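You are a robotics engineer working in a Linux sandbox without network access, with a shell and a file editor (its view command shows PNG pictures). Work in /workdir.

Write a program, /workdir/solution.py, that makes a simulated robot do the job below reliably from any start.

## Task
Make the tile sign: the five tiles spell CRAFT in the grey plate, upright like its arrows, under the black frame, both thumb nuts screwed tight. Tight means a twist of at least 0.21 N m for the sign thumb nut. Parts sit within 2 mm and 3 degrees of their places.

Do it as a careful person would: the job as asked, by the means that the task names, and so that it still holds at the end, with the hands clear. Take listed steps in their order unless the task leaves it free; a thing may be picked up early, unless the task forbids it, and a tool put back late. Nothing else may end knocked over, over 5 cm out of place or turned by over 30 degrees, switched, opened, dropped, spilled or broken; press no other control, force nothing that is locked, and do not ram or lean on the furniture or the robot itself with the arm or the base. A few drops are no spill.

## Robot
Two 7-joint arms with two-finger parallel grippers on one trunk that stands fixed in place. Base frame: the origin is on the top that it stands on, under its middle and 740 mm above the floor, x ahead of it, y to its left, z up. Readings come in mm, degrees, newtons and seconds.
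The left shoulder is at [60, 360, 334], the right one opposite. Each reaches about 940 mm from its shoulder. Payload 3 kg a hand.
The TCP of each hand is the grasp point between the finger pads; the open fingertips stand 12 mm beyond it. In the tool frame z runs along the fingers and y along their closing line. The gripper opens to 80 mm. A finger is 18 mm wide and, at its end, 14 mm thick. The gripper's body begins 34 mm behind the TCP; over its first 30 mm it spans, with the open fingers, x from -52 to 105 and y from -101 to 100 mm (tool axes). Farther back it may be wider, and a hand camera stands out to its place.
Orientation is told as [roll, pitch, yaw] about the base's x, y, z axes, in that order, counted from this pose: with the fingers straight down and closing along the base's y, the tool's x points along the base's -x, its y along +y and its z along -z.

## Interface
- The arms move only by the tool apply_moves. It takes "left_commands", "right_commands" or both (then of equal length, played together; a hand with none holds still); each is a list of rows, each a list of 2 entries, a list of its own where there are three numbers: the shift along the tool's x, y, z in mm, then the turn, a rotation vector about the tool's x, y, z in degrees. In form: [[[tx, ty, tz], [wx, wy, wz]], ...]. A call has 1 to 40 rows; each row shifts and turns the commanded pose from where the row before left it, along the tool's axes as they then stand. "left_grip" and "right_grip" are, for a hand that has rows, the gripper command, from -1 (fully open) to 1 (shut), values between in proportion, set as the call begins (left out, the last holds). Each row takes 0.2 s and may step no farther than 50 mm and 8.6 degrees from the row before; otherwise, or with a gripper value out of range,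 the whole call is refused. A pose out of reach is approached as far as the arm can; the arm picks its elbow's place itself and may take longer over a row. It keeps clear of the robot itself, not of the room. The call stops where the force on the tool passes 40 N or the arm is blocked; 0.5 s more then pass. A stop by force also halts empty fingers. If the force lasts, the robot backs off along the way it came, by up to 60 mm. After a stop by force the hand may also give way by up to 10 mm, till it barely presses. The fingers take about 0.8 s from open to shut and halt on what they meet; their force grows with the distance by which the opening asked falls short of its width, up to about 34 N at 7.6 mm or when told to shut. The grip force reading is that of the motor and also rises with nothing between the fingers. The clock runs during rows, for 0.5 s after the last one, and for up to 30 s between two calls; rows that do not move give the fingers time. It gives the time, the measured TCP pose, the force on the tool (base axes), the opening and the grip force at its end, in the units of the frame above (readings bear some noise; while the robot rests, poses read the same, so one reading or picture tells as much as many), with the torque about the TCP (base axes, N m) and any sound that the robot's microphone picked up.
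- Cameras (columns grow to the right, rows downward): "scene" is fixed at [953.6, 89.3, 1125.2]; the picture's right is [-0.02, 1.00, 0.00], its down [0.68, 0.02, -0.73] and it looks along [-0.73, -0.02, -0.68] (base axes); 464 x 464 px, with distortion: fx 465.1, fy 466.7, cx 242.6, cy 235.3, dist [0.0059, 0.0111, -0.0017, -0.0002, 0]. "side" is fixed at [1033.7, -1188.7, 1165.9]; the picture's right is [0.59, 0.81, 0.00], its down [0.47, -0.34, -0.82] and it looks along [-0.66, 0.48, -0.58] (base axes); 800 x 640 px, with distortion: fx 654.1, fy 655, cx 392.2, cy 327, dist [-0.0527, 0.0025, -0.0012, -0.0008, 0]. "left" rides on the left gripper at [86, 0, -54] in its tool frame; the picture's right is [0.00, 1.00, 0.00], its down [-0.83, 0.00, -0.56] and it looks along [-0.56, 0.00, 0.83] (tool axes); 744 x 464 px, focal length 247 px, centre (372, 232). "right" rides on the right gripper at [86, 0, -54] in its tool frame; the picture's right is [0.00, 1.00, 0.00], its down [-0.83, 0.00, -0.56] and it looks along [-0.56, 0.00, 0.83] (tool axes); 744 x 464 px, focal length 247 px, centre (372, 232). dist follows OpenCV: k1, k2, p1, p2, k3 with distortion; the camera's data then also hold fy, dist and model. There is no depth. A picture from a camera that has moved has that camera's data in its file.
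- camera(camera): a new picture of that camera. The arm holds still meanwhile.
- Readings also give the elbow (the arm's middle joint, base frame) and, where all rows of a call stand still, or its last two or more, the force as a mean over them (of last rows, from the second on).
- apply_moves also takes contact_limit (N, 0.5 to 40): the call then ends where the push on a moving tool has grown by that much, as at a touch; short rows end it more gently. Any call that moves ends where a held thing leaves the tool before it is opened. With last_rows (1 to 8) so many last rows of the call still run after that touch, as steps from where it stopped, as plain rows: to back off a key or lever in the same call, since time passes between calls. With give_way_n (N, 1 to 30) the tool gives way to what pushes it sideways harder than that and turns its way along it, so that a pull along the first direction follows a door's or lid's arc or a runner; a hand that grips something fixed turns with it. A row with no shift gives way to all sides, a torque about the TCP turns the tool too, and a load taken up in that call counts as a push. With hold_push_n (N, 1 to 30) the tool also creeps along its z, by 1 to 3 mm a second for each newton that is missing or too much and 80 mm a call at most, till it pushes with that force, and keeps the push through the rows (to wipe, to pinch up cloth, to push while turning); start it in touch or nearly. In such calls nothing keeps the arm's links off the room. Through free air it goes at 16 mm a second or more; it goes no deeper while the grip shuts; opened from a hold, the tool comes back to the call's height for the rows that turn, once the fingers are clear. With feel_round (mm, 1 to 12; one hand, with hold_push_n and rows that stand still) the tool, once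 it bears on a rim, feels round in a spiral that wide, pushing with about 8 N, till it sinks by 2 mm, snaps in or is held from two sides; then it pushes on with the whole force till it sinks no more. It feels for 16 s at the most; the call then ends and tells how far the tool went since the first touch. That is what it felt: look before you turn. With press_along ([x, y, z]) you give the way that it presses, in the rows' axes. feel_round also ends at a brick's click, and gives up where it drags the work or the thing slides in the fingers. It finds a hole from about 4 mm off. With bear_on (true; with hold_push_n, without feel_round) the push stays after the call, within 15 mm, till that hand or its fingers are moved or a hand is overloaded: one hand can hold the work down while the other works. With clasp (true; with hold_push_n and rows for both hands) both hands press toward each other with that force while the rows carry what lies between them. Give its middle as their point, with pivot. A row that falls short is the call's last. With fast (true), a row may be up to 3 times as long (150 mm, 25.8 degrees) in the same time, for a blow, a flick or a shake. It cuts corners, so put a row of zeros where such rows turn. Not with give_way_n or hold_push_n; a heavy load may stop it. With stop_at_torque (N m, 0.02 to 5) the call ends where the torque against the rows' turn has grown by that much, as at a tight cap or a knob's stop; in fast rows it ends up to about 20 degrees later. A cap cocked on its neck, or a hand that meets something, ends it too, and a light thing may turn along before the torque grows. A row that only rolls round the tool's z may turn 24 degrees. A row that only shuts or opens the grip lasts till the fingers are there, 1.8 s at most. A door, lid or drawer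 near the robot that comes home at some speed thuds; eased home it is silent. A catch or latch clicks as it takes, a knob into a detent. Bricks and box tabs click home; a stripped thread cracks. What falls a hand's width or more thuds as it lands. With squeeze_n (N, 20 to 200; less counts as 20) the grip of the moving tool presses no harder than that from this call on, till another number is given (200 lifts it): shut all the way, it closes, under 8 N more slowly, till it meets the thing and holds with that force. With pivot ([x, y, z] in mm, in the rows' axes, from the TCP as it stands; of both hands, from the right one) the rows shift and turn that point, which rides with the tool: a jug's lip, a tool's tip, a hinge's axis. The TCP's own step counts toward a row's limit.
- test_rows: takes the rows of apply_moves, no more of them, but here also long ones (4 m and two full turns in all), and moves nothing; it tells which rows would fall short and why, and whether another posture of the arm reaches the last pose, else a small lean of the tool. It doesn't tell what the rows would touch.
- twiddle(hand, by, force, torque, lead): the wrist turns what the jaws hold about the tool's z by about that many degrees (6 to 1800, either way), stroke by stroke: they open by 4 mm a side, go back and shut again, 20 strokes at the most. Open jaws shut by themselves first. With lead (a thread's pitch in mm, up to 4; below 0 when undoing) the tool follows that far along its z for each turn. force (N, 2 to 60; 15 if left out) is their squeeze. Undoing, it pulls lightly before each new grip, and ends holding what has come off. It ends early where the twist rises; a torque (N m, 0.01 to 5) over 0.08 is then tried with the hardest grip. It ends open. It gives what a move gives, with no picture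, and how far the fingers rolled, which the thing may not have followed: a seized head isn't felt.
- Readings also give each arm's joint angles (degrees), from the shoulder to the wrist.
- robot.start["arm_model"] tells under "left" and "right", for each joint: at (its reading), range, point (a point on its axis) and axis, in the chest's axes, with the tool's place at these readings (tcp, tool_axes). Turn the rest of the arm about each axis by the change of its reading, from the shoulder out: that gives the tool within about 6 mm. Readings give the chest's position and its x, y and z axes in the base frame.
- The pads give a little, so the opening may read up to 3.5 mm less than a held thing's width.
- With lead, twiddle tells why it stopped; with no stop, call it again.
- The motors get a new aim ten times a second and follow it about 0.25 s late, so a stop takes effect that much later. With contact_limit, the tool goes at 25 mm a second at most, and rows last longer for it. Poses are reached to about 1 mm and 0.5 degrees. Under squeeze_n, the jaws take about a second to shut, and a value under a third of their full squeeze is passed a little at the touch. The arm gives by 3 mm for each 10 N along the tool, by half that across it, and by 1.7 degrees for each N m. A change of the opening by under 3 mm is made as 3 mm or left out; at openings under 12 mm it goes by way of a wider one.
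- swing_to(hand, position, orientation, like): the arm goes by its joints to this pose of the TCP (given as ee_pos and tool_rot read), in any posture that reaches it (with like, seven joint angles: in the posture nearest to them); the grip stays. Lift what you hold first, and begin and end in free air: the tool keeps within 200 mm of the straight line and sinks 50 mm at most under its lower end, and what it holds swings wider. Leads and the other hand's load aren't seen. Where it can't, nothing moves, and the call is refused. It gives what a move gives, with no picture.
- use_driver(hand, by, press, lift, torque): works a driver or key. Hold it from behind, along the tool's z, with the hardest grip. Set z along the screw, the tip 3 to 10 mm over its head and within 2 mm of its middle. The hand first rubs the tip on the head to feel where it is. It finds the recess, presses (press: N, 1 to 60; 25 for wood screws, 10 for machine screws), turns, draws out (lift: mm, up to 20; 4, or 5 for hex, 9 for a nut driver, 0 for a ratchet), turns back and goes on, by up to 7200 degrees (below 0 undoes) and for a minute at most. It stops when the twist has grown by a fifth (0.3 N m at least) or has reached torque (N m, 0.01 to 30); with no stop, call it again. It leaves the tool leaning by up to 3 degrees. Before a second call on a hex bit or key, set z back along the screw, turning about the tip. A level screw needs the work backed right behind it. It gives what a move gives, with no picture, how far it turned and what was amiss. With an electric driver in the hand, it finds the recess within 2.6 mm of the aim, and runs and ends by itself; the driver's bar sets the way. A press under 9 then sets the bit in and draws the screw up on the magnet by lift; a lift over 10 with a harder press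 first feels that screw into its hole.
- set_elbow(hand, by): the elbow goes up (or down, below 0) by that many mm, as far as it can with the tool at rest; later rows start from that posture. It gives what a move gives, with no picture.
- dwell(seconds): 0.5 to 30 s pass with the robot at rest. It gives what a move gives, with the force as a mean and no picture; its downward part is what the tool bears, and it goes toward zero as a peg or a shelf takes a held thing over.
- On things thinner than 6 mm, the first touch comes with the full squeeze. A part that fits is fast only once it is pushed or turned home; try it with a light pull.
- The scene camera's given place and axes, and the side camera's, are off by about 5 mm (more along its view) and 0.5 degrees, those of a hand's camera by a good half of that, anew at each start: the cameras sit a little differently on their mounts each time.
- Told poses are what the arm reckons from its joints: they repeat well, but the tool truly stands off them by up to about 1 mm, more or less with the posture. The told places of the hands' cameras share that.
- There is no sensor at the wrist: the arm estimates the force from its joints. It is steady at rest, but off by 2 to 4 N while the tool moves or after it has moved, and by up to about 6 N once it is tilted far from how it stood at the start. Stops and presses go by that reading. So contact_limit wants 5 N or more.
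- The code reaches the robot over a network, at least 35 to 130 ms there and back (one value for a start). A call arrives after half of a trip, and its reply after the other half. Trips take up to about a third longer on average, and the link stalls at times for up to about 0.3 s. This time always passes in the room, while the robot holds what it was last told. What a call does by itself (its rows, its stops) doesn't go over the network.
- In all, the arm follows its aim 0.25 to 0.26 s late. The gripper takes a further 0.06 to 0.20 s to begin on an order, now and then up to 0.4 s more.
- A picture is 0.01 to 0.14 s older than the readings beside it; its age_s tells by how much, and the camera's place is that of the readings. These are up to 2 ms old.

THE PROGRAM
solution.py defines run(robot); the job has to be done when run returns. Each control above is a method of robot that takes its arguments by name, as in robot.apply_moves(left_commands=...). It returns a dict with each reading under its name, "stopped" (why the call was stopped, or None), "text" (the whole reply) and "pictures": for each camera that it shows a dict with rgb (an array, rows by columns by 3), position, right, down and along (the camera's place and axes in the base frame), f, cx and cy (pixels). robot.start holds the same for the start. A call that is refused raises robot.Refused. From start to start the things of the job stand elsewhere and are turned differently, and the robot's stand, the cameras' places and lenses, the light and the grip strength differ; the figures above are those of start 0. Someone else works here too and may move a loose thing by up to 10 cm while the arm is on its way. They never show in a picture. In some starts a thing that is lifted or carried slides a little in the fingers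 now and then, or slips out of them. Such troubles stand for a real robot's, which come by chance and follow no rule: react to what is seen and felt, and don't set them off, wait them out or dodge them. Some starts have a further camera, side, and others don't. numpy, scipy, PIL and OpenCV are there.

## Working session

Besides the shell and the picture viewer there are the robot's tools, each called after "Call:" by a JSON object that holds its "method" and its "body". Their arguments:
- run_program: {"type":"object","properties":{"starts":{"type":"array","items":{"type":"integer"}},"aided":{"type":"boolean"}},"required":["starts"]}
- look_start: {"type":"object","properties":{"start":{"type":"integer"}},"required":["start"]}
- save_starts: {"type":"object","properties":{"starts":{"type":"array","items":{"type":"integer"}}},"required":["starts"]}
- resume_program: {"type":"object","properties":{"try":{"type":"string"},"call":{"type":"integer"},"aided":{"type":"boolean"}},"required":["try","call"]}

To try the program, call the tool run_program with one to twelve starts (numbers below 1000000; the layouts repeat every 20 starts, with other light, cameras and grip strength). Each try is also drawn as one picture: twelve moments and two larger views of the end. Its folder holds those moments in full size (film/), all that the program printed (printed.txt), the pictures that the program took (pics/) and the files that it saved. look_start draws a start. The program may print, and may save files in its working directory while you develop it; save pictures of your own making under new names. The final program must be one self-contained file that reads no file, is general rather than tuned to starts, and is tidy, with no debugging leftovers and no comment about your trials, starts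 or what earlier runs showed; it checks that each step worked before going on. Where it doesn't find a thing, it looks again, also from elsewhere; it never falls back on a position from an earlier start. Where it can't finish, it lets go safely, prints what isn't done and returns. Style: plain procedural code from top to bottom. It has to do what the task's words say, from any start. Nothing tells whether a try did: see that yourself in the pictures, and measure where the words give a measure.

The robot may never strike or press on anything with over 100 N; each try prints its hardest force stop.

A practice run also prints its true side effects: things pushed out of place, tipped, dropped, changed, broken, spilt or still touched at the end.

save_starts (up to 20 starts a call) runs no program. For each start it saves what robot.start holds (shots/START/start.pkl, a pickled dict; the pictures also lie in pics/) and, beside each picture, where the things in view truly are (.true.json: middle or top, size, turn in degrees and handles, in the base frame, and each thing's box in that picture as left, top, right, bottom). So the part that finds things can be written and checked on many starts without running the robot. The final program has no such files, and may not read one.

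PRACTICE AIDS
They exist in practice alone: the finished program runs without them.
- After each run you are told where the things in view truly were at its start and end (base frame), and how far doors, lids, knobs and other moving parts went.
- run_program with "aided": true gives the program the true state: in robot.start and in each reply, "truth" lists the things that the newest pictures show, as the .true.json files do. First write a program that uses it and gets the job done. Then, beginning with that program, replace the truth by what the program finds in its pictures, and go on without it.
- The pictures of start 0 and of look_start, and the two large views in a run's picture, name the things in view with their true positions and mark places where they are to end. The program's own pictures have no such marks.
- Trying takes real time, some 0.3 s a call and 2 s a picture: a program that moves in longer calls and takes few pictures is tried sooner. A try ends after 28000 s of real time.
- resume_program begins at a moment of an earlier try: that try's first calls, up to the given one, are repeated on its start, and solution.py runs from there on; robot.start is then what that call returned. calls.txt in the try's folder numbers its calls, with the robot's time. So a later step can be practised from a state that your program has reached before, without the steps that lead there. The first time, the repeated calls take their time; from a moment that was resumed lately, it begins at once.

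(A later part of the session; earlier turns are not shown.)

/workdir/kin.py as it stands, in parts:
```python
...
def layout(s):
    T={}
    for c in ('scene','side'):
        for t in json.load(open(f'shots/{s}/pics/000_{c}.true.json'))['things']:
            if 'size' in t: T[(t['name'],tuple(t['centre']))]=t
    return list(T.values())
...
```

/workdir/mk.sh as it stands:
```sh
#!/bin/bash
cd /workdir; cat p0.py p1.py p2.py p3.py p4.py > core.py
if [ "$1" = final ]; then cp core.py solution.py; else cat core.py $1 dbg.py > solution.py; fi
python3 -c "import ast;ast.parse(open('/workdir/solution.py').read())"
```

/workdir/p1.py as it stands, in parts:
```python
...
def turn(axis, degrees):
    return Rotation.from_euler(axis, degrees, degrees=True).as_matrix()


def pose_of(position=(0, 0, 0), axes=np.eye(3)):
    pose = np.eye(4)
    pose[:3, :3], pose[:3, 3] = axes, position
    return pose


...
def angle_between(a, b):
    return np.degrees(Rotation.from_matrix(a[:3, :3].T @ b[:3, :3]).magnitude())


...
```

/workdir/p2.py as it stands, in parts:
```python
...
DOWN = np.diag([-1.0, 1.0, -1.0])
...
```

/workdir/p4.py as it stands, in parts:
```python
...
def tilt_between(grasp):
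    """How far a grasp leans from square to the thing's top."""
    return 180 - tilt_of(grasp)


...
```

```bash
cd /workdir && cat p2.py && cat p3.py
```

```text
# ---------------------------------------------------------------- the arms

HANDS = ("left", "right")
SIDE = {"left": 1, "right": -1}
SHOULDER = {"left": np.array([60.0, 360.0, 334.0]), "right": np.array([60.0, -360.0, 334.0])}
JOINT_LOW = np.array([-164.0, -99.0, -164.0, 6.0, -164.0, -33.0, -209.0])
JOINT_HIGH = np.array([164.0, 99.0, 164.0, 174.0, 164.0, 179.0, 119.0])
UPPER_ARM, FOREARM, WRIST = np.array([82.5, 0, 316.0]), np.array([-82.5, 0, 384.0]), np.array([-88.0, 0, 207.0])
DOWN = np.diag([-1.0, 1.0, -1.0])
STILL = [[0.0, 0.0, 0.0], [0.0, 0.0, 0.0]]
FINGERTIP = 12.0
CARRY_HEIGHT, SWING_HEIGHT = 66.0, 135.0


def pointing_down(position, yaw):
    return pose_of(position, turn("z", yaw) @ DOWN)


def heading(tool):
    """The yaw of a tool that points down."""
    return np.degrees(np.arctan2(-tool[0, 1], tool[1, 1]))


def from_shoulder(hand, pose):
    return np.linalg.norm(pose[:2, 3] - SHOULDER[hand][:2])


def easiest_posture(hand, tool):
    """Solves the arm for each angle of its last joint. Returns how awkward the best posture is, and its angles."""
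    mirror = np.array([-1, 1, -1, 1, -1, 1, -1]) if hand == "left" else np.ones(7)
    last = np.arange(JOINT_LOW[6] + 8, JOINT_HIGH[6] - 8, 1.5) * mirror[6]
    wrist = tool[:3, :3] @ turn("z", -last)
    span = (tool[:3, 3] - SHOULDER[hand]) @ wrist - WRIST
    upper, fore = np.linalg.norm(UPPER_ARM), np.linalg.norm(FOREARM)
    bend = ((span ** 2).sum(1) - upper ** 2 - fore ** 2) / (2 * upper * fore)
    fourth = np.degrees(np.arccos(np.clip(bend, -1, 1)) + np.arccos(UPPER_ARM @ FOREARM / upper / fore))
    reach = turn("y", -fourth) @ UPPER_ARM + FOREARM
    slant = reach[:, 2] / np.hypot(span[:, 0], span[:, 2])
    best = (np.inf, None)
    for branch in (1, -1):
        sixth = np.degrees(np.arctan2(-span[:, 0], span[:, 2]) + branch * np.arccos(np.clip(slant, -1, 1)))
        across = np.einsum("nij,nj->ni", turn("y", sixth), span)
        fifth = np.degrees(np.arctan2(0, reach[:, 0]) - np.arctan2(across[:, 1], across[:, 0]))
        arm = wrist @ turn("y", -sixth) @ turn("z", -fifth) @ turn("y", -fourth)
        for flip in (1, -1):
            joints = np.column_stack([np.degrees(np.arctan2(flip * arm[:, 1, 2], flip * arm[:, 0, 2])),
                                      np.degrees(flip * np.arccos(np.clip(arm[:, 2, 2], -1, 1))),
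                                      np.degrees(np.arctan2(flip * arm[:, 2, 1], -flip * arm[:, 2, 0])),
                                      fourth, (fifth + 180) % 360 - 180, (sixth + 180) % 360 - 180, last]) * mirror
            margin = np.minimum(joints - JOINT_LOW, JOINT_HIGH - joints)
            cost = ((3 / np.maximum(margin - (0, 0, 0, 0, 0, 0, 6), 0.1)).sum(1) + np.abs(joints[:, 4]) / 60
                    + (np.abs(joints[:, 0]) + np.abs(joints[:, 2])) / 120 + (326 - (arm @ UPPER_ARM)[:, 2]) / 200
                    + np.maximum(62 - fourth, 0) / 6)
            cost[(np.abs(bend) > 1) | (np.abs(slant) > 1) | (margin.min(1) < 1.5) | (fourth < 46)] = np.inf
            if cost.min() < best[0]:
                best = (cost.min(), joints[np.argmin(cost)])
    return best


def effort(hand, tool):
    """How awkward it is to work at this pose; infinite where the arm cannot."""
    rim = carry(tool, [(105, 0, -50), (-52, 0, -50)] + [(x, y, -50) for x, y in rectangle(26, 100)])
    room = min(np.linalg.norm(rim[:, :2] - SHOULDER[side][:2], axis=1).min() for side in HANDS)
    above = at_height(tool, max(tool[2, 3], CARRY_HEIGHT))
    return max(easiest_posture(hand, tool)[0], easiest_posture(hand, above)[0]) + np.clip(112 - room, 0, 30)


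def act(job, control, **arguments):
    reply = getattr(job["robot"], control)(**arguments)
    if "left_ee_pos" in reply:
        job["now"] = reply
    return reply


def tool_pose(job, hand):
    return pose_of(job["now"][hand + "_ee_pos"], turn("xyz", job["now"][hand + "_tool_rot"]) @ DOWN)


def opening(job, hand):
    return job["now"][hand + "_gripper_width"]


def rows_along(start, path, step=40.0, twist=8.0):
    rows = []
    for goal in path:
        shift = goal[:3, 3] - start[:3, 3]
        spin = Rotation.from_matrix(start[:3, :3].T @ goal[:3, :3]).as_rotvec(degrees=True)
        count = int(np.ceil(max(np.linalg.norm(shift) / step, np.linalg.norm(spin) / twist, 1e-6)))
        for k in range(count):
            axes = start[:3, :3] @ Rotation.from_rotvec(spin * k / count, degrees=True).as_matrix()
            rows.append([(shift @ axes / count).tolist(), (spin / count).tolist()])
        start = goal
    return rows


def follow(job, hand, path, step=40.0, **options):
    """Moves the tool straight through these poses. Returns why it was stopped, or None."""
    start = job["aim"][hand]
    rows = rows_along(start, path, step)
    job["parked"].discard(hand)
    job["aim"][hand] = path[-1]
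    for first in range(0, len(rows), 40):
        stopped = act(job, "apply_moves", **{hand + "_commands": rows[first:first + 40]}, **options)["stopped"]
        tool = tool_pose(job, hand)
        if stopped:
            upright = len(path) == 1 and apart(start, path[0]) < 3 and apart(tool, path[0]) < 3
            job["aim"][hand] = at_height(path[0], tool[2, 3]) if upright else tool
            return stopped
    if np.linalg.norm(tool[:3, 3] - path[-1][:3, 3]) > 6 or angle_between(tool, path[-1]) > 4:
        job["aim"][hand] = tool
        return "fell short"
    return None


def within_reach(job, hand, path):
    rows = rows_along(job["aim"][hand], path, 50.0, 20.0)
    return "fall short" not in act(job, "test_rows", **{hand + "_commands": rows[:40]})["text"]


def some_posture_reaches(job, hand, goal):
    rows = rows_along(job["aim"][hand], [goal], 2000.0, 200.0)
    return "no clear posture" not in act(job, "test_rows", **{hand + "_commands": rows})["text"]


def set_fingers(job, hand, width, **options):
    grip = float(np.clip(1 - width / 40, -1, 1))
    act(job, "apply_moves", **{hand + "_commands": [STILL], hand + "_grip": grip}, **options)


def clear_above(hand, tool):
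    """A pose from which the arm can swing: high enough, and not hard by its own foot."""
    outward = np.append(tool[:2, 3] - SHOULDER[hand][:2], 0)
    tool = shifted(tool, outward * max(245 / np.linalg.norm(outward) - 1, 0))
    return at_height(tool, max(tool[2, 3], SWING_HEIGHT))


def swing(job, hand, goal):
    """Rises, and goes by the joints to a pose in free air. Tells whether it arrived."""
    start = job["aim"][hand]
    if start[2, 3] < SWING_HEIGHT - 5:
        follow(job, hand, [at_height(start, max(start[2, 3], CARRY_HEIGHT)), clear_above(hand, start)])
        if tool_pose(job, hand)[2, 3] < SWING_HEIGHT - 35:
            return False
    joints = easiest_posture(hand, goal)[1]
    if joints is None:
        return False
    job["parked"].discard(hand)
    try:
        reply = act(job, "swing_to", hand=hand, position=goal[:3, 3].tolist(), like=joints.tolist(),
                    orientation=Rotation.from_matrix(goal[:3, :3] @ DOWN).as_euler("xyz", degrees=True).tolist())
    except job["robot"].Refused:
        return False
    arrived = not reply["stopped"] and np.linalg.norm(tool_pose(job, hand)[:3, 3] - goal[:3, 3]) < 6
    job["aim"][hand] = goal if arrived else tool_pose(job, hand)
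    return arrived


def park(job, hand):
    """Holds an arm high over its own side, where the other one can pass under it."""
    rest = pointing_down((430, 390 * SIDE[hand], 540), 0)
    if hand not in job["parked"]:
        halfway = pointing_down((480, 300 * SIDE[hand], 260), 0)
        if swing(job, hand, rest) or swing(job, hand, halfway) and swing(job, hand, rest):
            job["parked"].add(hand)


def other(hand):
    return HANDS[hand == "left"]


def low_path(job, hand, goal):
    """The straight way to the goal just over the work, turning the way that the last joint allows."""
    start = job["aim"][hand]
    bearing = [np.degrees(np.arctan2(*(pose[1::-1, 3] - SHOULDER[hand][1::-1]))) for pose in (start, goal)]
    spins = (heading(goal) - heading(start) + 180) % 360 - 180 + np.array([-360, 0, 360])
    last_joint = job["now"][hand + "_joint angles"][6] + SIDE[hand] * (spins - bearing[1] + bearing[0])
    spin = spins[np.argmin(np.abs(last_joint - (JOINT_LOW[6] + JOINT_HIGH[6]) / 2))]
    first, last = (at_height(pose, max(pose[2, 3], CARRY_HEIGHT)) for pose in (start, goal))
    between = [pose_of(first[:3, 3] + part * (last[:3, 3] - first[:3, 3]), turn("z", part * spin) @ first[:3, :3])
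               for part in (0, 1 / 3, 2 / 3)]
    return between + [last, goal]


def travel(job, hand, goal):
    """Brings the tool to a pose over the work. A load is carried low where the arm's posture allows."""
    start, load = job["aim"][hand], job["held"][hand]
    near = np.linalg.norm(goal[:3, 3] - start[:3, 3]) < 130 and angle_between(start, goal) < 35
    if near or load:
        path = low_path(job, hand, goal)
        folded = abs(job["now"][hand + "_joint angles"][4]) > 60
        roomy = min(from_shoulder(hand, pose) for pose in path) > 305
        if (folded or roomy or load == "frame") and within_reach(job, hand, path):
            return follow(job, hand, path, 30.0) is None
    if load == "frame" or not swing(job, hand, clear_above(hand, goal)):
        return False
    path = [at_height(goal, max(goal[2, 3], CARRY_HEIGHT)), goal]
    return goal[2, 3] >= SWING_HEIGHT and apart(job["aim"][hand], goal) < 1 or (
        within_reach(job, hand, path) and follow(job, hand, path) is None)


def lower_onto(job, hand, goal, heights, force):
    """Lowers the tool to the goal by way of these heights over it. At each, what friction holds the arm aside by
    is taken out of the aim. Returns how far over the goal it ended, and why it was stopped."""
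    for height in heights:
        wanted = shifted(goal, (0, 0, height))
        aside, spin = job["lag"][hand]
        stopped = follow(job, hand, [pose_of(wanted[:3, 3] + aside, turn("z", spin) @ wanted[:3, :3])], 3.0,
                         contact_limit=force)
        tool = tool_pose(job, hand)
        if stopped:
            break
        aside = np.clip(aside + 0.7 * (wanted[:3, 3] - tool[:3, 3]) * (1, 1, 0), -1.2, 1.2)
        spin = np.clip(spin + 0.5 * ((heading(wanted) - heading(tool) + 180) % 360 - 180), -0.5, 0.5)
        job["lag"][hand] = (aside, spin)
    return tool[2, 3] - goal[2, 3], stopped


# ---------------------------------------------------------------- finding things

LOOKOUTS = [(460, 300, 300, 180), (460, 30, 300, 180), (400, 280, 300, 0), (400, 120, 280, 90), (420, 330, 280, -90),
            (400, 0, 300, 0), (380, 380, 200, 160)]
TABLE_MIDDLE, TABLE_RADIUS, TABLE_CELL = np.array([400.0, 0.0, 0.0]), 500.0, 5.0


def solid(name):
    if name in NUTS:
        return np.array([(x, y, z) for x, y in circle(NUT_RADIUS + 0.5)[::4] for z in (0, -NUT_DISC - 2)])
    if name in ("plate", "frame"):
        return block(176, 42.5, PLATE_TOP if name == "plate" else FRAME_THICK)
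    return block(TILE_HALF, TILE_HALF, TILE_THICK)


def edges_of(job, name):
    if name in NUTS:
        return nut_edges()
    if name == "plate":
        return plate_edges(job["done"])
    return frame_edges() if name == "frame" else tile_edges(name)


def look(job, hand):
    picture = act(job, "camera", camera=hand)["pictures"][hand]
    return make_view(picture, tool_pose(job, hand), opening(job, hand), job["mount"][hand])


def right_colour(name, pose, view):
    if name in NUTS:
        spots, hue, leeway, vivid = circle(9.0), 46, 20, 0.2
    elif name in HUES:
        spots, hue, leeway, vivid = outline(rectangle(22, 22), 4.0)[:, :2], HUES[name], 28, 0.15
    else:
        return True
    pixels = project(view, carry(pose, np.column_stack([spots, np.zeros(len(spots))])))[None]
    colours = sample(view["image"], pixels)[sample(view["free"], pixels, cv2.INTER_NEAREST) > 0]
    if len(colours) < len(spots) / 2:
        return False
    hues, saturations, _ = cv2.cvtColor(colours[None] / 255, cv2.COLOR_RGB2HSV)[0].T
    return np.mean((np.abs((hues - hue + 180) % 360 - 180) < leeway) & (saturations > vivid)) > 0.45


def leaning(tilts, directions, yaws):
    return [turn("z", way) @ turn("y", tilt) @ turn("z", yaw - way)
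            for tilt in tilts for way in np.arange(0, 360, 360 / directions) for yaw in yaws]


def guesses(job, name, view, centre, radius):
    """Batches of rough poses of a thing near centre, the cheap and likely ones first."""
    edges = edges_of(job, name)
    cell = float(np.clip(np.linalg.norm(camera_of(view)[0] - centre) / 170, 1.2, 2.0))
    if name in NUTS:
        for spot in brass_spots(view, centre, radius, 5):
            yield (sightings(view, edges, [np.eye(3)], spot, 16, cell * 0.6, 2)
                   + sightings(view, edges, leaning((25, 45, 65), 12, [0]), spot, 16, cell * 0.6, 3))
    elif name in HUES:
        yield sightings(view, edges, leaning([0], 1, range(0, 360, 10)), centre, radius, cell, 4)
        if radius < 200:
            yield sightings(view, edges, leaning((20, 40), 8, range(0, 360, 12)), centre, radius, cell, 4)
    else:
        yield sightings(view, edges, leaning([0], 1, range(0, 360 if name == "plate" else 180, 2)), centre, radius, 3, 5)


def refine(job, name, pose, views, rough=True):
    """The pose that fits the views best near the given one, and how well it does; level unless it clearly leans."""
    edges = edges_of(job, name)
    if name == "plate":
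        pose, _, share, count = fit(edges, pose, views, (6, 6, 4, 0.2, 0.2, 3), (7, 4, 2, 1.5, 1.5))
        return pose, share * (count >= 12)
    spin = 0.01 if name in NUTS else 6
    reaches = (4, 3, 2, 1.5, 1.5) if rough else (3, 2, 1.5)
    flat, _, flat_share, flat_count = fit(edges, levelled(pose), views, (6, 6, 6, 0, 0, spin), reaches)
    start = flat if tilt_of(pose) < 1 else pose
    tilted, _, share, count = fit(edges, start, views, (6, 6, 6, 8, 8, spin), reaches)
    if tilt_of(tilted) < (1.5 if name == "frame" else 4) or flat_share > share - 0.04 and tilt_of(tilted) < 14:
        tilted, share, count = flat, flat_share, flat_count
    return tilted, share * (count >= 14)


def spot(job, name, view, centre, radius, closest=False):
    """Where a thing is in this view, within radius of centre, or None."""
    found = []
    for batch in guesses(job, name, view, np.array(centre, float), radius):
        for guess in batch:
            pose, share = refine(job, name, guess, [view])
            twin = job["where"].get(NUTS[name == NUTS[0]]) if name in NUTS else None
            if (share > 0.8 and -5 < pose[2, 3] < 62 and right_colour(name, pose, view)
                    and (twin is None or apart(twin, pose) > 22)):
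                found.append((share, pose))
        if found and max(share for share, _ in found) > 0.9:
            break
    return max(found, key=lambda pair: pair[0])[1] if found else None


def note_bare_table(job, view):
    _, colours, free = from_above(view, TABLE_MIDDLE, TABLE_RADIUS, TABLE_CELL)
    greenness = np.log((colours[..., 1] + 12) / (colours[..., 0] + 12))
    bare = greenness > np.percentile(greenness[free > 0], 75) - 0.18
    job["bare"] += np.where(bare, 1, -2) * (free > 0)


def survey(job, names, hands=HANDS):
    """Looks over the table from one lookout after another until these things are found."""
    for name in names:
        job["where"].pop(name, None)
    for x, y, z, yaw in LOOKOUTS:
        for hand in hands:
            missing = [name for name in names if name not in job["where"]]
            if not missing:
                return True
            if y < 300 or apart(job["aim"][other(hand)], pose_of((x, y * SIDE[hand], 0))) < 480:
                park(job, other(hand))
            if not swing(job, hand, pointing_down((x, y * SIDE[hand], z), yaw * SIDE[hand])):
                continue
            view = look(job, hand)
            note_bare_table(job, view)
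            for name in missing:
                centre = (390, y * SIDE[hand], PLATE_TOP if name == "plate" else 22)
                pose = spot(job, name, view, centre, 300)
                if pose is not None:
                    job["where"][name] = pose
    return all(name in job["where"] for name in names)


def calibrate(job, hand):
    """Finds how the hand's camera sits on its mount, from views of the plate all round."""
    park(job, other(hand))
    plate, views, poses = job["where"]["plate"], [], []
    away = -SIDE[hand] * np.sign(plate[1, 0])
    for along, spin in ((0, 90), (70, -90), (0, 0), (70, 180)):
        position = carry(plate, (away * along, 0, 0))
        if swing(job, hand, pointing_down((*position[:2], SWING_HEIGHT), yaw_of(plate) + spin)):
            view = look(job, hand)
            pose = spot(job, "plate", view, plate[:3, 3], 40)
            if pose is not None:
                views.append(view)
                poses.append(pose)
    if len(views) < 3:
        return False
    terms = np.vstack([np.hstack([np.eye(3)[:, :2], -view["told"][1].T]) for view in views])
    seen = np.concatenate([pose[:3, 3] - (0, 0, PLATE_TOP) for pose in poses])
    x, y, *shift = np.linalg.lstsq(terms, seen, rcond=None)[0]
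    views = [dict(view, mount=view["mount"] + (*shift, 0, 0, 0)) for view in views]
    plate = pose_of((x, y, PLATE_TOP), levelled(poses[0])[:3, :3])
    plate, mount, share, _ = fit(edges_of(job, "plate"), plate, views, (3, 3, 0, 0, 0, 2),
                                 mount_slack=(3, 3, 3, 0.3, 0.3, 0.3))
    if share < 0.8:
        return False
    job["mount"][hand], job["where"]["plate"] = mount, plate
    return True
```

```bash
cd /workdir && cat p4.py && cat dbg.py && cat util.py sheet.py
```

```text
# ---------------------------------------------------------------- picking up

def width_of(name):
    return 2 * NUT_RADIUS if name in NUTS else RAIL_WIDTH if name == "frame" else 2 * TILE_HALF


def grasps(name, pose):
    """The ways to hold a thing: the tool's pose in the thing's frame, and whether it can be fitted held so."""
    if name == "frame":
        return [(pointing_down((0, rail, FINGERTIP - 5.5), yaw), True)
                for rail in (-RAIL_MIDDLE, RAIL_MIDDLE) for yaw in (0, 180)]
    if name in HUES:
        depth, yaws = 8.0, range(0, 360, 90)
    elif tilt_of(pose) < 12:
        depth, yaws = 7.5, np.arange(0, 360, 30) - yaw_of(pose)
    else:
        depth, yaws = 7.0, np.degrees(np.arctan2(pose[2, 1], pose[2, 0])) + np.array([0, 180])
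    ways = []
    for yaw in yaws:
        grasp = pointing_down((0, 0, 0), yaw)
        tool = pose @ grasp
        lean = np.degrees(np.arctan2(tool[2, 0], -tool[2, 2]))
        for kept in {float(np.clip(lean, -most / 3, most)) for most in (30, 18)}:
            bent = grasp @ pose_of(axes=turn("y", lean - kept))
            bent = pose_of((0, 0, -depth), bent[:3, :3]) @ pose_of((0, 0, -FINGERTIP))
            ways.append((bent, abs(lean - kept) < 3 and (name in NUTS or yaw % 180 == 0)))
    return ways


def crowding(job, name, tool):
    """How many mm the open hand at this pose lacks to be clear of the other things."""
    inner = width_of(name) / 2
    points = carry(tool, [(x, side * y, FINGERTIP) for x in (-9, 0, 9) for side in (-1, 1)
                          for y in np.linspace(inner + 1, inner + 20, 4)]
                   + [(x, y, -34) for x in np.linspace(-52, 105, 6) for y in np.linspace(-100, 100, 9)])
    lack = max(16 - points[24:, 2].min(), 0)
    for neighbour, pose in job["where"].items():
        if neighbour != name and neighbour not in job["held"].values():
            local, extent = carry(np.linalg.inv(pose), points), solid(neighbour).max(0)
            gap = (np.linalg.norm(local[:, :2], axis=1) - extent[0] if neighbour in NUTS
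                   else (np.abs(local[:, :2]) - extent[:2]).max(1))
            lack = max(lack, np.minimum(3 - gap, 1 - local[:, 2]).max())
    return lack


def studs_free(job):
    return [end for end in (-1, 1) if end not in job["screwed"].values()]


def over_stud(job, hand, end):
    """The best tool pose for setting a nut on this stud, and its effort."""
    plate = job["where"]["plate"]
    position = carry(plate, (end * STUD_AT, 0, STUD_TOP + NUT_HEIGHT + 4 - PLATE_TOP))
    tools = [pointing_down(position, yaw_of(plate) + spin) for spin in (60, 120, -60, -120)]
    return min(((effort(hand, tool), tool) for tool in tools), key=lambda pair: pair[0])


def place_of(job, name, pose=None):
    """Where a tile or the frame belongs; the frame the way round that is nearer to pose."""
    plate = job["where"]["plate"]
    if name in HUES:
        return plate @ pocket(name)
    return plate @ pose_of((0, 0, TILE_THICK + FRAME_THICK), turn("z", 180 * (pose[:3, 0] @ plate[:3, 0] < 0)))


def effort_to_fit(job, hand, name, pose, grasp):
    if name in NUTS:
        return min(over_stud(job, hand, end)[0] for end in studs_free(job))
    tool = place_of(job, name, pose) @ grasp
    cost = effort(hand, tool)
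    if name == "frame" and np.isfinite(cost + effort(hand, pose @ grasp)):
        cost += 100 * (np.ptp([easiest_posture(hand, end)[1][6] for end in (tool, pose @ grasp)]) > 150)
    return cost


def choose_grasp(job, name):
    """The easiest hand and grasp that the robot can reach, and whether the thing can go straight to its place."""
    pose, options = job["where"][name], []
    for hand in HANDS:
        for grasp, fits in grasps(name, pose):
            tool = pose @ grasp
            onward = effort_to_fit(job, hand, name, pose, grasp) if fits else np.inf
            failures = sum(who == hand and angle_between(tool, old) < 20 and apart(tool, old) < 25
                           for who, old in job["failed"])
            cost = (effort(hand, tool) + min(onward, 14) + 4 * crowding(job, name, tool) + 8 * failures
                    + 0.3 * (hand in job["parked"]) + 0.2 * (180 - angle_between(grasp, pose_of()) + tilt_between(grasp)))
            if np.isfinite(cost):
                options.append((cost, hand, grasp, onward < 14))
    for _, hand, grasp, direct in sorted(options, key=lambda option: option[0]):
        park(job, other(hand))
        if some_posture_reaches(job, hand, pose @ grasp):
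            return hand, grasp, direct
    return None


def tilt_between(grasp):
    """How far a grasp leans from square to the thing's top."""
    return 180 - tilt_of(grasp)


def near_view(tool):
    """From where the hand takes a close look at what it is to grasp."""
    return shifted(tool, -tool[:3, 2] * max(CARRY_HEIGHT - tool[2, 3], 30) / -tool[2, 2])


def look_closely(job, hand, name):
    """Finds a thing again from where the hand is, or from higher up."""
    old = job["where"][name]
    view = look(job, hand)
    pose = spot(job, name, view, old[:3, 3], 25)
    if pose is None:
        pose = spot(job, name, view, old[:3, 3], 130)
    if pose is None and travel(job, hand, at_height(clear_above(hand, job["aim"][hand]), 200)):
        pose = spot(job, name, look(job, hand), old[:3, 3], 150)
    if pose is None:
        del job["where"][name]
    else:
        job["where"][name] = pose
    return pose


def matching(name, pose, old):
    """The same pose of a symmetric thing, turned to be like the old one."""
    spins = np.arange(0, 360, 2) if name in NUTS else (0, 180) if name == "frame" else (0,)
    return min((pose @ pose_of(axes=turn("z", spin)) for spin in spins), key=lambda new: angle_between(new, old))


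def holding(job, hand):
    name = job["held"][hand]
    return name is not None and abs(opening(job, hand) - width_of(name)) < 4.5


def let_go(job, hand):
    """Opens the fingers a little and draws the hand back."""
    set_fingers(job, hand, opening(job, hand) + 12)
    job["held"][hand] = None
    follow(job, hand, [near_view(job["aim"][hand])], 20.0)


def pick_up(job, name):
    """One attempt to grasp a thing. Returns the hand and whether it can go straight to its place, or None."""
    choice = choose_grasp(job, name)
    if choice is None:
        del job["where"][name]
        return None
    hand, grasp, direct = choice
    old = job["where"][name]
    job["failed"].append((hand, old @ grasp))
    set_fingers(job, hand, width_of(name) + 13)
    if name == "frame":
        across = min((pointing_down((*old[:2, 3], SWING_HEIGHT), yaw_of(old) + spin) for spin in (90, -90)),
                     key=lambda tool: effort(hand, tool))
        arrived = travel(job, hand, across)
    else:
        arrived = travel(job, hand, near_view(old @ grasp))
    pose = look_closely(job, hand, name) if arrived else None
    if pose is None:
        return None
    pose = matching(name, pose, old)
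    tool = pose @ grasp
    if apart(pose, old) > 14 or angle_between(pose, old) > 9:
        job["failed"].pop()
        return None
    if name == "frame" and not travel(job, hand, near_view(tool)) or not within_reach(job, hand, [near_view(tool), tool]):
        return None
    stopped = follow(job, hand, [near_view(tool), tool @ pose_of((0, 0, -14))], 15.0)
    stopped = stopped or follow(job, hand, [tool], 4.0, contact_limit=7)
    if stopped and np.linalg.norm(tool_pose(job, hand)[:3, 3] - tool[:3, 3]) > 2.5:
        follow(job, hand, [near_view(tool)], 20.0)
        return None
    set_fingers(job, hand, 0)
    job["held"][hand] = name
    if not holding(job, hand):
        let_go(job, hand)
        return None
    job["grasp"][hand] = np.linalg.inv(pose) @ tool_pose(job, hand)
    job["failed"].pop()
    return hand, direct


def held_pose(job, hand):
    return tool_pose(job, hand) @ np.linalg.inv(job["grasp"][hand])


def see_in_hand(job, hand, view):
    """Measures how a tile or nut lies in the fingers."""
    name, expected = job["held"][hand], held_pose(job, hand)
    edges = edges_of(job, name)
    slack = (4, 4, 3, 5, 5, 0.01 if name in NUTS else 2)
    pose, _, share, count = fit(edges, expected, [view], slack, (6, 4, 2, 1.5, 1.5))
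    if share < 0.8 or count < 12:
        tool = view["tool"][:3, :3]
        turns = [tool @ turn("y", pitch) @ tool.T @ expected[:3, :3] for pitch in range(-45, 46, 9)]
        fits = [fit(edges, guess, [view], slack, (6, 4, 2, 1.5, 1.5))
                for guess in sightings(view, edges, turns, expected[:3, 3], 30, 1.0, 4)]
        pose, _, share, count = max(fits + [(pose, None, share, count)], key=lambda result: result[2])
    if share < 0.7 or count < 12:
        return False
    job["grasp"][hand] = np.linalg.inv(pose) @ view["tool"]
    return True


# ---------------------------------------------------------------- putting down

def free_spot(job, hand, room):
    """A place on the bare table that both arms reach and that has this much room round it."""
    steps = np.arange(-TABLE_RADIUS, TABLE_RADIUS + 1, TABLE_CELL)
    points = TABLE_MIDDLE + np.stack(np.broadcast_arrays(steps[None], steps[:, None], 0.0), -1)
    bare = (job["bare"] > 0).astype(np.uint8)
    for name, pose in job["where"].items():
        if name not in job["held"].values():
            cells = (carry(pose, solid(name))[:, :2] - points[0, 0, :2]) / TABLE_CELL
            cv2.fillConvexPoly(bare, cv2.convexHull(np.round(cells).astype(np.int32)), 0)
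    clearance = cv2.distanceTransform(cv2.medianBlur(bare, 3), cv2.DIST_L2, 5) * TABLE_CELL
    reach = [np.linalg.norm(points[..., :2] - SHOULDER[side][:2], axis=2) for side in HANDS]
    cost = (20 * np.maximum(room - clearance, 0) + 0.3 * np.linalg.norm(points - job["aim"][hand][:3, 3], axis=2)
            + sum(10 * np.maximum(350 - far, 0) + 2 * np.maximum(far - 700, 0) for far in reach))
    return points.reshape(-1, 3)[np.argmin(cost)]


def set_down(job, hand):
    """Lays what the hand holds on a free part of the table, to take a better hold of it there."""
    name, grasp = job["held"][hand], job["grasp"][hand]
    height = NUT_HEIGHT if name in NUTS else FRAME_THICK if name == "frame" else TILE_THICK
    position = free_spot(job, hand, 70) + (0, 0, height)
    lean = np.clip(np.degrees(np.arctan2(grasp[2, 0], -grasp[2, 2])), -8, 25)
    tools = []
    for spin in range(0, 360, 30):
        axes = turn("z", heading(job["aim"][hand]) + spin) @ DOWN @ turn("y", -lean)
        tools.append(pose_of(position - axes @ np.linalg.inv(grasp)[:3, 3], axes))
    tool = min(tools, key=lambda tool: effort(hand, tool) + angle_between(tool, job["aim"][hand]) / 100)
    if travel(job, hand, at_height(tool, CARRY_HEIGHT)) and holding(job, hand):
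        follow(job, hand, [shifted(tool, (0, 0, 16))], 15.0)
    if holding(job, hand):
        follow(job, hand, [at_height(job["aim"][hand], tool[2, 3] - 3)], 3.0, contact_limit=5)
    job["where"][name] = held_pose(job, hand)
    let_go(job, hand)


def see_plate(job, view, radius=130):
    """Updates the plate's pose from a view. Tells whether it was seen."""
    pose, share = refine(job, "plate", job["where"]["plate"], [view])
    if share < 0.8:
        pose = spot(job, "plate", view, job["where"]["plate"][:3, 3], radius)
    if pose is not None:
        job["where"]["plate"] = levelled(pose)
    return pose is not None


def seated(job, name, pose):
    place = place_of(job, name, pose)
    return apart(pose, place) < 1.8 and angle_between(pose, place) < 2.8 and abs(pose[2, 3] - place[2, 3]) < 2.2


def lay_tile(job, hand):
    """Carries the held tile over its pocket, lines it up by eye and sets it in. Tells whether it came so far."""
    letter = job["held"][hand]
    for _ in range(4):
        tool = place_of(job, letter) @ job["grasp"][hand]
        if not travel(job, hand, at_height(tool, CARRY_HEIGHT + 10)) or not holding(job, hand):
            return False
        view = look(job, hand)
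        if not see_in_hand(job, hand, view):
            return False
        view = hiding(view, carry(held_pose(job, hand), solid(letter)))
        if not see_plate(job, view):
            if not travel(job, hand, at_height(clear_above(hand, tool), 220)):
                return False
            if not see_plate(job, hiding(look(job, hand), carry(held_pose(job, hand), solid(letter)))):
                return False
            continue
        grasp = job["grasp"][hand]
        if tilt_between(grasp) > 9 or abs(grasp[0, 3]) > 5 or not 0 < grasp[2, 3] < 9:
            return False
        goal = place_of(job, letter) @ grasp
        if apart(goal, tool) > 10:
            continue
        job["lag"][hand] = (np.zeros(3), 0.0)
        follow(job, hand, [shifted(goal, (0, 0, 36)), shifted(goal, (0, 0, 20))], 15.0)
        lower_onto(job, hand, goal, [13], 8)
        view = look(job, hand)
        if not holding(job, hand) or not see_in_hand(job, hand, view):
            return False
        before = job["where"]["plate"]
        view = hiding(view, carry(held_pose(job, hand), solid(letter)))
        plate, _, share, _ = fit(edges_of(job, "plate"), before, [view], (0.4, 0.4, 0.5, 0, 0, 0.15), (3, 2, 1.5))
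        goal, planned = plate @ pocket(letter) @ job["grasp"][hand], goal
        if share < 0.6 or apart(goal, planned) > 2.5 or angle_between(goal, planned) > 3:
            continue
        short, _ = lower_onto(job, hand, goal, [7, -1], 10)
        if short > 4.5 and holding(job, hand):
            continue
        job["where"][letter] = held_pose(job, hand)
        let_go(job, hand)
        return True
    return False


def check_tile(job, hand, letter):
    view = look(job, hand)
    pose = spot(job, letter, view, job["where"][letter][:3, 3], 20)
    if pose is None:
        return False
    job["where"][letter] = pose
    return see_plate(job, hiding(view, carry(pose, solid(letter)))) and seated(job, letter, pose)


def see_frame_in_hand(job, hand, views):
    """Measures how the frame lies in the fingers, from its own hand's view and the other hand's."""
    expected = held_pose(job, hand)
    pose, _, share, _ = fit(frame_edges(), expected, views, (4, 4, 2, 2, 2, 1), (6, 4, 2, 1.5, 1.5))
    return pose, share


def bring(job, name, fit_in, check):
    """Brings a thing to its place, finding it anew whenever it has been moved or has slipped."""
    for _ in range(14):
        if name not in job["where"] and not survey(job, [name]):
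            return False
        picked = pick_up(job, name)
        if picked is None:
            continue
        hand, direct = picked
        if direct and fit_in(job, hand):
            if check(job, hand, name):
                return True
        elif holding(job, hand):
            set_down(job, hand)
        else:
            job["where"][name] = at_height(levelled(held_pose(job, hand)), 20)
            let_go(job, hand)
            look_closely(job, hand, name)
    return False


def begin(robot):
    job = {"robot": robot, "now": robot.start, "where": {}, "done": "", "screwed": {}, "failed": [], "parked": set(),
           "held": dict.fromkeys(HANDS), "grasp": {}, "lag": {}, "mount": {hand: np.zeros(6) for hand in HANDS},
           "bare": np.zeros((int(2 * TABLE_RADIUS / TABLE_CELL) + 1,) * 2, int)}
    job["aim"] = {hand: tool_pose(job, hand) for hand in HANDS}
    return job


def run(robot):
    job = begin(robot)
    survey(job, ["plate", "frame", *WORD, *NUTS])
    for hand in HANDS:
        calibrate(job, hand)
    for letter in WORD:
        if bring(job, letter, lay_tile, check_tile):
            job["done"] += letter
    print(job["done"])
    return job


# ---- debug wrapper
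import pickle as _pk, time as _time
np.set_printoptions(suppress=True, linewidth=200, precision=2)
_D = {'depth': 0, 'n': 0, 'calls': 0, 'job': None}
def _f(x):
    if isinstance(x, np.ndarray) and x.shape == (4, 4):
        if x[2, 2] < 0: return 'T[%.1f %.1f %.1f|%.1f t%.1f]' % (*x[:3, 3], heading(x), 180 - tilt_of(x))
        return 'P[%.1f %.1f %.1f|%.1f t%.1f]' % (*x[:3, 3], yaw_of(x), tilt_of(x))
    if isinstance(x, np.ndarray): return str(x) if x.size < 9 else 'arr'
    if isinstance(x, dict): return 'v%d' % x.get('id', -1) if 'image' in x else ''
    if isinstance(x, (list, tuple)): return '(' + ' '.join(_f(y) for y in x) + ')'
    if isinstance(x, float): return '%.2f' % x
    return '' if callable(x) else str(x)[:70]
def _trace(name, enter=False, extra=None):
    fn = globals().get(name)
    if fn is None: return
    def w(*a, **k):
        if enter: print(' ' * _D['depth'] + '>' + name, ' '.join(_f(x) for x in a))
        _D['depth'] += 1
        try: r = fn(*a, **k)
        finally: _D['depth'] -= 1
        print(' ' * _D['depth'] + name, '' if enter else ' '.join(_f(x) for x in a), '=', _f(r), extra(*a) if extra else '')
        return r
    globals()[name] = w
_act = act
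def act(job, control, **k):
    _D['job'] = job; _D['calls'] += 1
    try: r = _act(job, control, **k)
    except job['robot'].Refused as e:
        print(' ' * _D['depth'] + '#%d REFUSED' % _D['calls'], control, e); raise
    if control == 'test_rows':
        if 'fall short' in r['text'] and 'another posture' not in r['text'] or 'fall short' in r['text'] and len(list(k.values())[0]) > 1: print(' ' * _D['depth'] + '#%d test' % _D['calls'], r['text'][:170])
    elif control != 'camera':
        h = k.get('hand') or ('left' if 'left_commands' in k else 'right')
        snd = [l for l in r['text'].split('\n') if 'sound' in l or 'heard' in l or 'micro' in l]
        print(' ' * _D['depth'] + '#%d %.0fs %s %s' % (_D['calls'], r['clock'], h[0], control[:5]), _f(tool_pose(job, h)), 'w%.1f' % opening(job, h), 'q', np.round(r[h + '_joint angles']).astype(int), 'E', np.round(r[h + '_elbow']).astype(int), 'F', r[h + '_ft_force'], ('STOP ' + r['stopped'][:110]) if r['stopped'] else '', *snd)
        if control == 'twiddle': print('   TW', k, r[h + '_moment'], [l for l in r['text'].split('\n') if not l.startswith(('left_', 'right_', 'chest', 'clock'))])
    return r
_look = look
def look(job, hand):
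    v = _look(job, hand); v['id'] = _D['calls']
    tr = job['now'].get('truth')
    _pk.dump(dict({k: x for k, x in v.items() if k not in ('image', 'free')}, hand=hand, opening=opening(job, hand), job={k: x for k, x in job.items() if k not in ('robot', 'now', 'bare')}, n=_D['calls'], jpg=cv2.imencode('.png', np.round(v['image']).astype(np.uint8))[1], truth=tr), open('v%03d.pkl' % _D['calls'], 'wb'))
    return v
for _n in ('bring', 'pick_up', 'survey', 'set_down', 'lay_tile', 'lay_frame', 'screw_on', 'turn_over'): _trace(_n, True)
for _n in ('spot', 'choose_grasp', 'check_tile', 'check_frame', 'check_nut', 'lower_onto', 'see_frame_in_hand', 'see_stud'): _trace(_n)
_trace('calibrate', True, lambda job, hand: (job['mount'][hand], _f(job['where'].get('plate'))))
_trace('see_in_hand', False, lambda job, hand, v: _f(job['grasp'][hand]))
_trace('see_plate', False, lambda job, *a: _f(job['where'].get('plate')))
_fit = fit
def fit(*a, **k):
    import sys
    r = _fit(*a, **k); who = sys._getframe(1).f_code.co_name
    if who not in ('refine', '<listcomp>'): print(' ' * _D['depth'] + 'fit', who, _f(a[2]), _f(r[0]), '%.2f' % r[2], r[3])
    return r
_run = run
def run(robot):
    t = _time.time()
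    try: _run(robot)
    finally:
        job = _D['job']
        if job: _pk.dump({k: x for k, x in job.items() if k not in ('robot', 'now')}, open('job.pkl', 'wb'))
        for i in range(14): print(' ' * 200)
        print('END', job and job['done'], job and job['screwed'], _D['calls'], 'calls', int(_time.time() - t), 's')
import json, numpy as np, cv2
def load(path):
    c = json.load(open(path+'.json')); c = {k:(np.array(v) if isinstance(v,list) else v) for k,v in c.items()}
    c['rgb'] = cv2.imread(path+'.png')[...,::-1].copy(); return c
def proj(c, P):
    d = np.asarray(P,float)-c['position']; z = d@c['along']
    return np.stack([c['cx']+c['f']*(d@c['right'])/z, c['cy']+c['f']*(d@c['down'])/z],-1)
def back(c, uv, z):
    uv=np.asarray(uv,float); d = c['along']+((uv[...,:1]-c['cx'])*c['right']+(uv[...,1:]-c['cy'])*c['down'])/c['f']
    return c['position']+d*((z-c['position'][2])/d[...,2:])
def crop(c, box, s, name):
    x0,y0,x1,y1=box; im=cv2.resize(c['rgb'][y0:y1,x0:x1],None,fx=s,fy=s,interpolation=cv2.INTER_CUBIC)
    if name: cv2.imwrite(name,im[...,::-1])
    return im
import pickle, glob
def pk(f): return pickle.load(open(f,'rb'))
def rect(c, centre, yaw, z, w, h, s):
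    u,v=np.meshgrid((np.arange(int(w*s))+.5)/s-w/2, h/2-(np.arange(int(h*s))+.5)/s)
    a=np.radians(yaw); P=np.stack([centre[0]+u*np.cos(a)-v*np.sin(a),centre[1]+u*np.sin(a)+v*np.cos(a),z+0*u],-1)
    m=(proj(c,P)-0.5).astype(np.float32)
    return cv2.remap(c['rgb'],m[...,0],m[...,1],cv2.INTER_CUBIC)
def grid(im,w,h,s,step=10):
    for x in range(-int(w/2/step)*step,int(w/2)+1,step):
        X=int((x+w/2)*s); cv2.line(im,(X,0),(X,8),(255,255,0),1); 
        if x%(2*step)==0: cv2.putText(im,str(x),(X-10,20),0,0.4,(255,255,0),1)
    for y in range(-int(h/2/step)*step,int(h/2)+1,step):
        Y=int((h/2-y)*s); cv2.line(im,(0,Y),(8,Y),(255,255,0),1); cv2.putText(im,str(y),(10,Y+4),0,0.4,(255,255,0),1)
    return im
import sys,pickle,cv2,numpy as np,os
def sheet(files,out,cols=3,s=0.8,box=None):
    ims=[]
    for f in files:
        im=pickle.load(open(f,'rb'))[0]['rgb'] if f.endswith('pkl') else cv2.imread(f)[...,::-1]
        if box: im=im[box[1]:box[3],box[0]:box[2]]
        im=cv2.resize(im,None,fx=s,fy=s,interpolation=cv2.INTER_CUBIC if s>1 else cv2.INTER_AREA)
        cv2.putText(im,os.path.basename(f)[:-4],(5,18),0,0.6,(255,255,0),2); ims.append(im)
    while len(ims)%cols: ims.append(ims[0]*0)
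    cv2.imwrite(out,np.vstack([np.hstack(ims[i:i+cols]) for i in range(0,len(ims),cols)])[...,::-1])
```

View /workdir/start0/pics/000_scene.png

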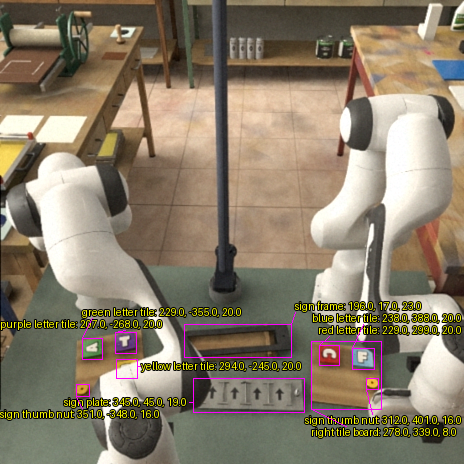

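```bash
cd /workdir && cat kin.py | head -60; ls runs shots/0 ; python3 -c "
from kin import *
for s in range(20):
    print(s)
    for t in layout(s): print('   ',t)
" | head -30
```

```text
import numpy as np, pickle, json
from scipy.spatial.transform import Rotation as Rot
DOWN=np.diag([-1.,1,-1])
LO=np.array([-164,-99,-164,6,-164,-33,-209.]); HI=np.array([164,99,164,174,164,179,119.])
SH={'left':np.array([60,360,334.]),'right':np.array([60,-360,334.])}
def rz(a):
    a=np.radians(a); c,s,o=np.cos(a),np.sin(a),np.zeros_like(a)
    return np.stack([np.stack([c,-s,o],-1),np.stack([s,c,o],-1),np.stack([o,o,o+1],-1)],-2)
def ry(a):
    a=np.radians(a); c,s,o=np.cos(a),np.sin(a),np.zeros_like(a)
    return np.stack([np.stack([c,o,s],-1),np.stack([o,o+1,o],-1),np.stack([-s,o,c],-1)],-2)
def sg(h): return np.array([-1,1,-1,1,-1,1,-1.]) if h=='left' else np.ones(7)
def fk(h,q):
    q=np.asarray(q,float)*sg(h)
    R3=rz(q[...,0])@ry(q[...,1])@rz(q[...,2]); E=SH[h]+R3@[82.5,0,316]
    R4=R3@ry(q[...,3]); W=E+R4@[-82.5,0,384]; R6=R4@rz(q[...,4])@ry(q[...,5])
    return E,W,W+R6@[-88,0,207],R6@rz(q[...,6])
def ik(h,p,R,step=1.):
    q7=np.arange(LO[6],HI[6],step)*sg(h)[6]
    R6=R@rz(-q7); u=(p-SH[h])@R6-[-88,0,207]
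    a=np.hypot(82.5,316); b=np.hypot(82.5,384); off=np.degrees(np.arctan2(82.5,316)+np.arctan2(82.5,384))
    with np.errstate(invalid='ignore'):
        q4=np.degrees(np.arccos(((u**2).sum(1)-a*a-b*b)/(2*a*b)))+off
        v=ry(-q4)@[82.5,0,316]+[-82.5,0,384]
        half=np.degrees(np.arccos(v[:,2]/np.hypot(u[:,0],u[:,2])))
    out=[]
    for s in (1,-1):
        q6=np.degrees(np.arctan2(-u[:,0],u[:,2]))+s*half
        u5=np.einsum('nij,nj->ni',ry(q6),u)
        q5=np.degrees(np.arctan2(0*v[:,0],v[:,0])-np.arctan2(u5[:,1],u5[:,0]))
        R3=R6@ry(-q6)@rz(-q5)@ry(-q4)
        for t in (1,-1):
            q=np.stack([np.degrees(np.arctan2(t*R3[:,1,2],t*R3[:,0,2])),t*np.degrees(np.arccos(np.clip(R3[:,2,2],-1,1))),np.degrees(np.arctan2(t*R3[:,2,1],-t*R3[:,2,0])),q4,q5,q6,q7],1)*sg(h)
            q[:,:6]=(q[:,:6]+180)%360-180
            out.append(q)
    q=np.vstack(out)
    return q[((q>LO)&(q<HI)).all(1)]
def layout(s):
    T={}
    for c in ('scene','side'):
        for t in json.load(open(f'shots/{s}/pics/000_{c}.true.json'))['things']:
            if 'size' in t: T[(t['name'],tuple(t['centre']))]=t
    return list(T.values())
if __name__=='__main__':
    d=pickle.load(open('shots/3/start.pkl','rb'))
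    for h in ('left','right'):
        print(fk(h,d[h+'_joint angles']),d[h+'_ee_pos'],d[h+'_elbow'])
        q=ik(h,*fk(h,d[h+'_joint angles'])[2:]); print(q[np.argmin(np.abs(q-d[h+'_joint angles']).sum(1))],d[h+'_joint angles'])
    for r in range(140,360,20):
        q=np.vstack([ik('right',np.array([60+r,-360,28.]),rz(np.array(y*1.))@DOWN) for y in (0,180)])
        if len(q):
            E=fk('right',q)[0]; m=np.minimum(q-LO,HI-q)[:,:6].min(1)
            i=np.argmax(E[:,2]-1000*(m<2)); j=np.argmax(m)
            print(r,len(q),np.round(q[i]),np.round(E[i]),'|',np.round(q[j]),np.round(E[j]))
    for s in range(20):
        print(s,' '.join(f"{t['name'].split()[0] if 'tile' in t['name'] else t['name'].split()[-1]}:{np.hypot(*(np.array(t['centre'])-SH['left'])[:2]):.0f}/{np.hypot(*(np.array(t['centre'])-SH['right'])[:2]):.0f}" for t in sorted(layout(s),key=lambda t:t['name']) if 'board' not in t['name']))
runs:
002_start18
003_start0
004_start0
005_start0
006_start8
006_start9
007_start8

shots/0:
pics
start.pkl
0
    {'name': 'sign plate', 'centre': [345.0, 45.0, 19.0], 'size': [352.0, 85.0, 38.0], 'yaw': 90.0, 'tilt': 0, 'foot_top_z': [0.0, 39.0], 'box': [557, 370, 667, 443]}
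    {'name': 'purple letter tile', 'centre': [207.0, -268.0, 20.0], 'size': [54.0, 54.0, 10.0], 'yaw': 105.0, 'tilt': 0, 'foot_top_z': [15.0, 25.0], 'box': [477, 408, 507, 431]}
    {'name': 'green letter tile', 'centre': [229.0, -355.0, 20.0], 'size': [54.0, 54.0, 10.0], 'yaw': -165.0, 'tilt': 0, 'foot_top_z': [15.0, 25.0], 'box': [457, 427, 487, 452]}
    {'name': 'yellow letter tile', 'centre': [294.0, -245.0, 20.0], 'size': [54.0, 54.0, 10.0], 'yaw': 105.0, 'tilt': 0, 'foot_top_z': [15.0, 25.0], 'box': [507, 424, 538, 447]}
    {'name': 'red letter tile', 'centre': [229.0, 299.0, 20.0], 'size': [54.0, 54.0, 10.0], 'yaw': -6.0, 'tilt': 0, 'foot_top_z': [15.0, 25.0], 'box': [624, 336, 652, 354]}
    {'name': 'blue letter tile', 'centre': [238.0, 388.0, 20.0], 'size': [54.0, 54.0, 10.0], 'yaw': 84.0, 'tilt': 0, 'foot_top_z': [15.0, 25.0], 'box': [646, 328, 672, 345]}
    {'name': 'sign frame', 'centre': [196.0, 17.0, 23.0], 'size': [352.0, 85.0, 6.0], 'yaw': 97.0, 'tilt': 0, 'foot_top_z': [20.0, 26.0], 'box': [513, 341, 613, 412]}
    {'name': 'sign thumb nut', 'centre': [351.0, -348.0, 16.0], 'size': [30.0, 30.0, 15.0], 'yaw': 149.0, 'tilt': 0, 'foot_top_z': [8.0, 23.0], 'box': [503, 463, 516, 475]}
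    {'name': 'sign thumb nut', 'centre': [312.0, 401.0, 16.0], 'size': [30.0, 30.0, 15.0], 'yaw': 23.0, 'tilt': 0, 'foot_top_z': [8.0, 23.0], 'box': [676, 343, 688, 351]}
    {'name': 'right tile board', 'centre': [278.0, 339.0, 8.0], 'size': [180.0, 180.0, 15.0], 'yaw': 84.0, 'tilt': 0, 'foot_top_z': [0.0, 15.0], 'box': [615, 328, 704, 380]}
1
    {'name': 'sign plate', 'centre': [388.0, -65.0, 19.0], 'size': [352.0, 85.0, 38.0], 'yaw': 91.0, 'tilt': 0, 'foot_top_z': [0.0, 39.0], 'box': [483, 446, 619, 527]}
    {'name': 'purple letter tile', 'centre': [259.0, -363.0, 20.0], 'size': [54.0, 54.0, 10.0], 'yaw': 89.0, 'tilt': 0, 'foot_top_z': [15.0, 25.0], 'box': [408, 475, 437, 503]}
    {'name': 'green letter tile', 'centre': [257.0, -453.0, 20.0], 'size': [54.0, 54.0, 10.0], 'yaw': 179.0, 'tilt': 0, 'foot_top_z': [15.0, 25.0], 'box': [375, 489, 404, 518]}
    {'name': 'yellow letter tile', 'centre': [349.0, -365.0, 20.0], 'size': [54.0, 54.0, 10.0], 'yaw': 89.0, 'tilt': 0, 'foot_top_z': [15.0, 25.0], 'box': [424, 507, 454, 536]}
    {'name': 'red letter tile', 'centre': [320.0, 186.0, 20.0], 'size': [54.0, 54.0, 10.0], 'yaw': 14.0, 'tilt': 0, 'foot_top_z': [15.0, 25.0], 'box': [604, 414, 633, 440]}
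    {'name': 'blue letter tile', 'centre': [298.0, 273.0, 20.0], 'size': [54.0, 54.0, 10.0], 'yaw': 104.0, 'tilt': 0, 'foot_top_z': [15.0, 25.0], 'box': [625, 396, 654, 421]}
    {'name': 'sign frame', 'centre': [234.0, -89.0, 23.0], 'size': [352.0, 85.0, 6.0], 'yaw': 93.0, 'tilt': 0, 'foot_top_z': [20.0, 26.0], 'box': [446, 400, 577, 482]}
    {'name': 'sign thumb nut', 'centre': [360.0, -477.0, 16.0], 'size': [30.0, 30.0, 15.0], 'yaw': -134.0, 'tilt': 0, 'foot_top_z': [8.0, 23.0], 'box': [392, 538, 405, 552]}
    {'name': 'sign thumb nut', 'centre': [405.0, 316.0, 16.0], 'size': [30.0, 30.0, 15.0], 'yaw': -116.0, 'tilt': 0, 'foot_top_z': [8.0, 23.0], 'box': [671, 429, 684, 440]}
    {'name': 'left tile board', 'centre': [303.0, -409.0, 8.0], 'size': [180.0, 180.0, 15.0], 'yaw': 89.0, 'tilt': 0, 'foot_top_z': [0.0, 15.0], 'box': [366, 470, 464, 564]}
    {'name': 'right tile board', 'centre': [353.0, 241.0, 8.0], 'size': [180.0, 180.0, 15.0], 'yaw': 104.0, 'tilt': 0, 'foot_top_z': [0.0, 15.0], 'box': [593, 392, 689, 476]}
2
    {'name': 'sign plate', 'centre': [262.0, 41.0, 19.0], 'size': [352.0, 85.0, 38.0], 'yaw': -93.0, 'tilt': 0, 'foot_top_z': [0.0, 39.0], 'box': [173, 207, 284, 223]}
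    {'name': 'purple letter tile', 'centre': [397.0, 302.0, 20.0], 'size': [54.0, 54.0, 10.0], 'yaw': -93.0, 'tilt': 0, 'foot_top_z': [15.0, 25.0], 'box': [295, 219, 314, 227]}
    {'name': 'green letter tile', 'centre': [401.0, 392.0, 20.0], 'size': [54.0, 54.0, 10.0], 'yaw': -3.0, 'tilt': 0, 'foot_top_z': [15.0, 25.0], 'box': [323, 219, 343, 227]}
    {'name': 'yellow letter tile', 'centre': [307.0, 307.0, 20.0], 'size': [54.0, 54.0, 10.0], 'yaw': -93.0, 'tilt': 0, 'foot_top_z': [15.0, 25.0], 'box': [299, 213, 317, 220]}
    {'name': 'red letter tile', 'centre': [360.0, -265.0, 20.0], 'size': [54.0, 54.0, 10.0], 'yaw': 177.0, 'tilt': 0, 'foot_top_z': [15.0, 25.0], 'box': [115, 218, 138, 225]}
    {'name': 'blue letter tile', 'centre': [355.0, -355.0, 20.0], 'size': [54.0, 54.0, 10.0], 'yaw': -93.0, 'tilt': 0, 'foot_top_z': [15.0, 25.0], 'box': [88, 218, 111, 225]}Traceback (most recent call last):
  File "<string>", line 5, in <module>
    for t in layout(s): print('   ',t)
                        ~~~~~^^^^^^^^^
BrokenPipeError: [Errno 32] Broken pipe
```

```bash
cd /workdir && python3 - <<'E'
s=open('p4.py').read()
s=s.replace('turn("y", lean - kept))','turn("y", kept - lean))')
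s=s.replace('@ DOWN @ turn("y", -lean)','@ DOWN @ turn("y", lean)')
s=s.replace('0.2 * (180 - angle_between(grasp, pose_of()) + tilt_between(grasp)))','0.2 * tilt_between(grasp))')
open('p4.py','w').write(s)
E
./mk.sh
```

```text
(no output)
```

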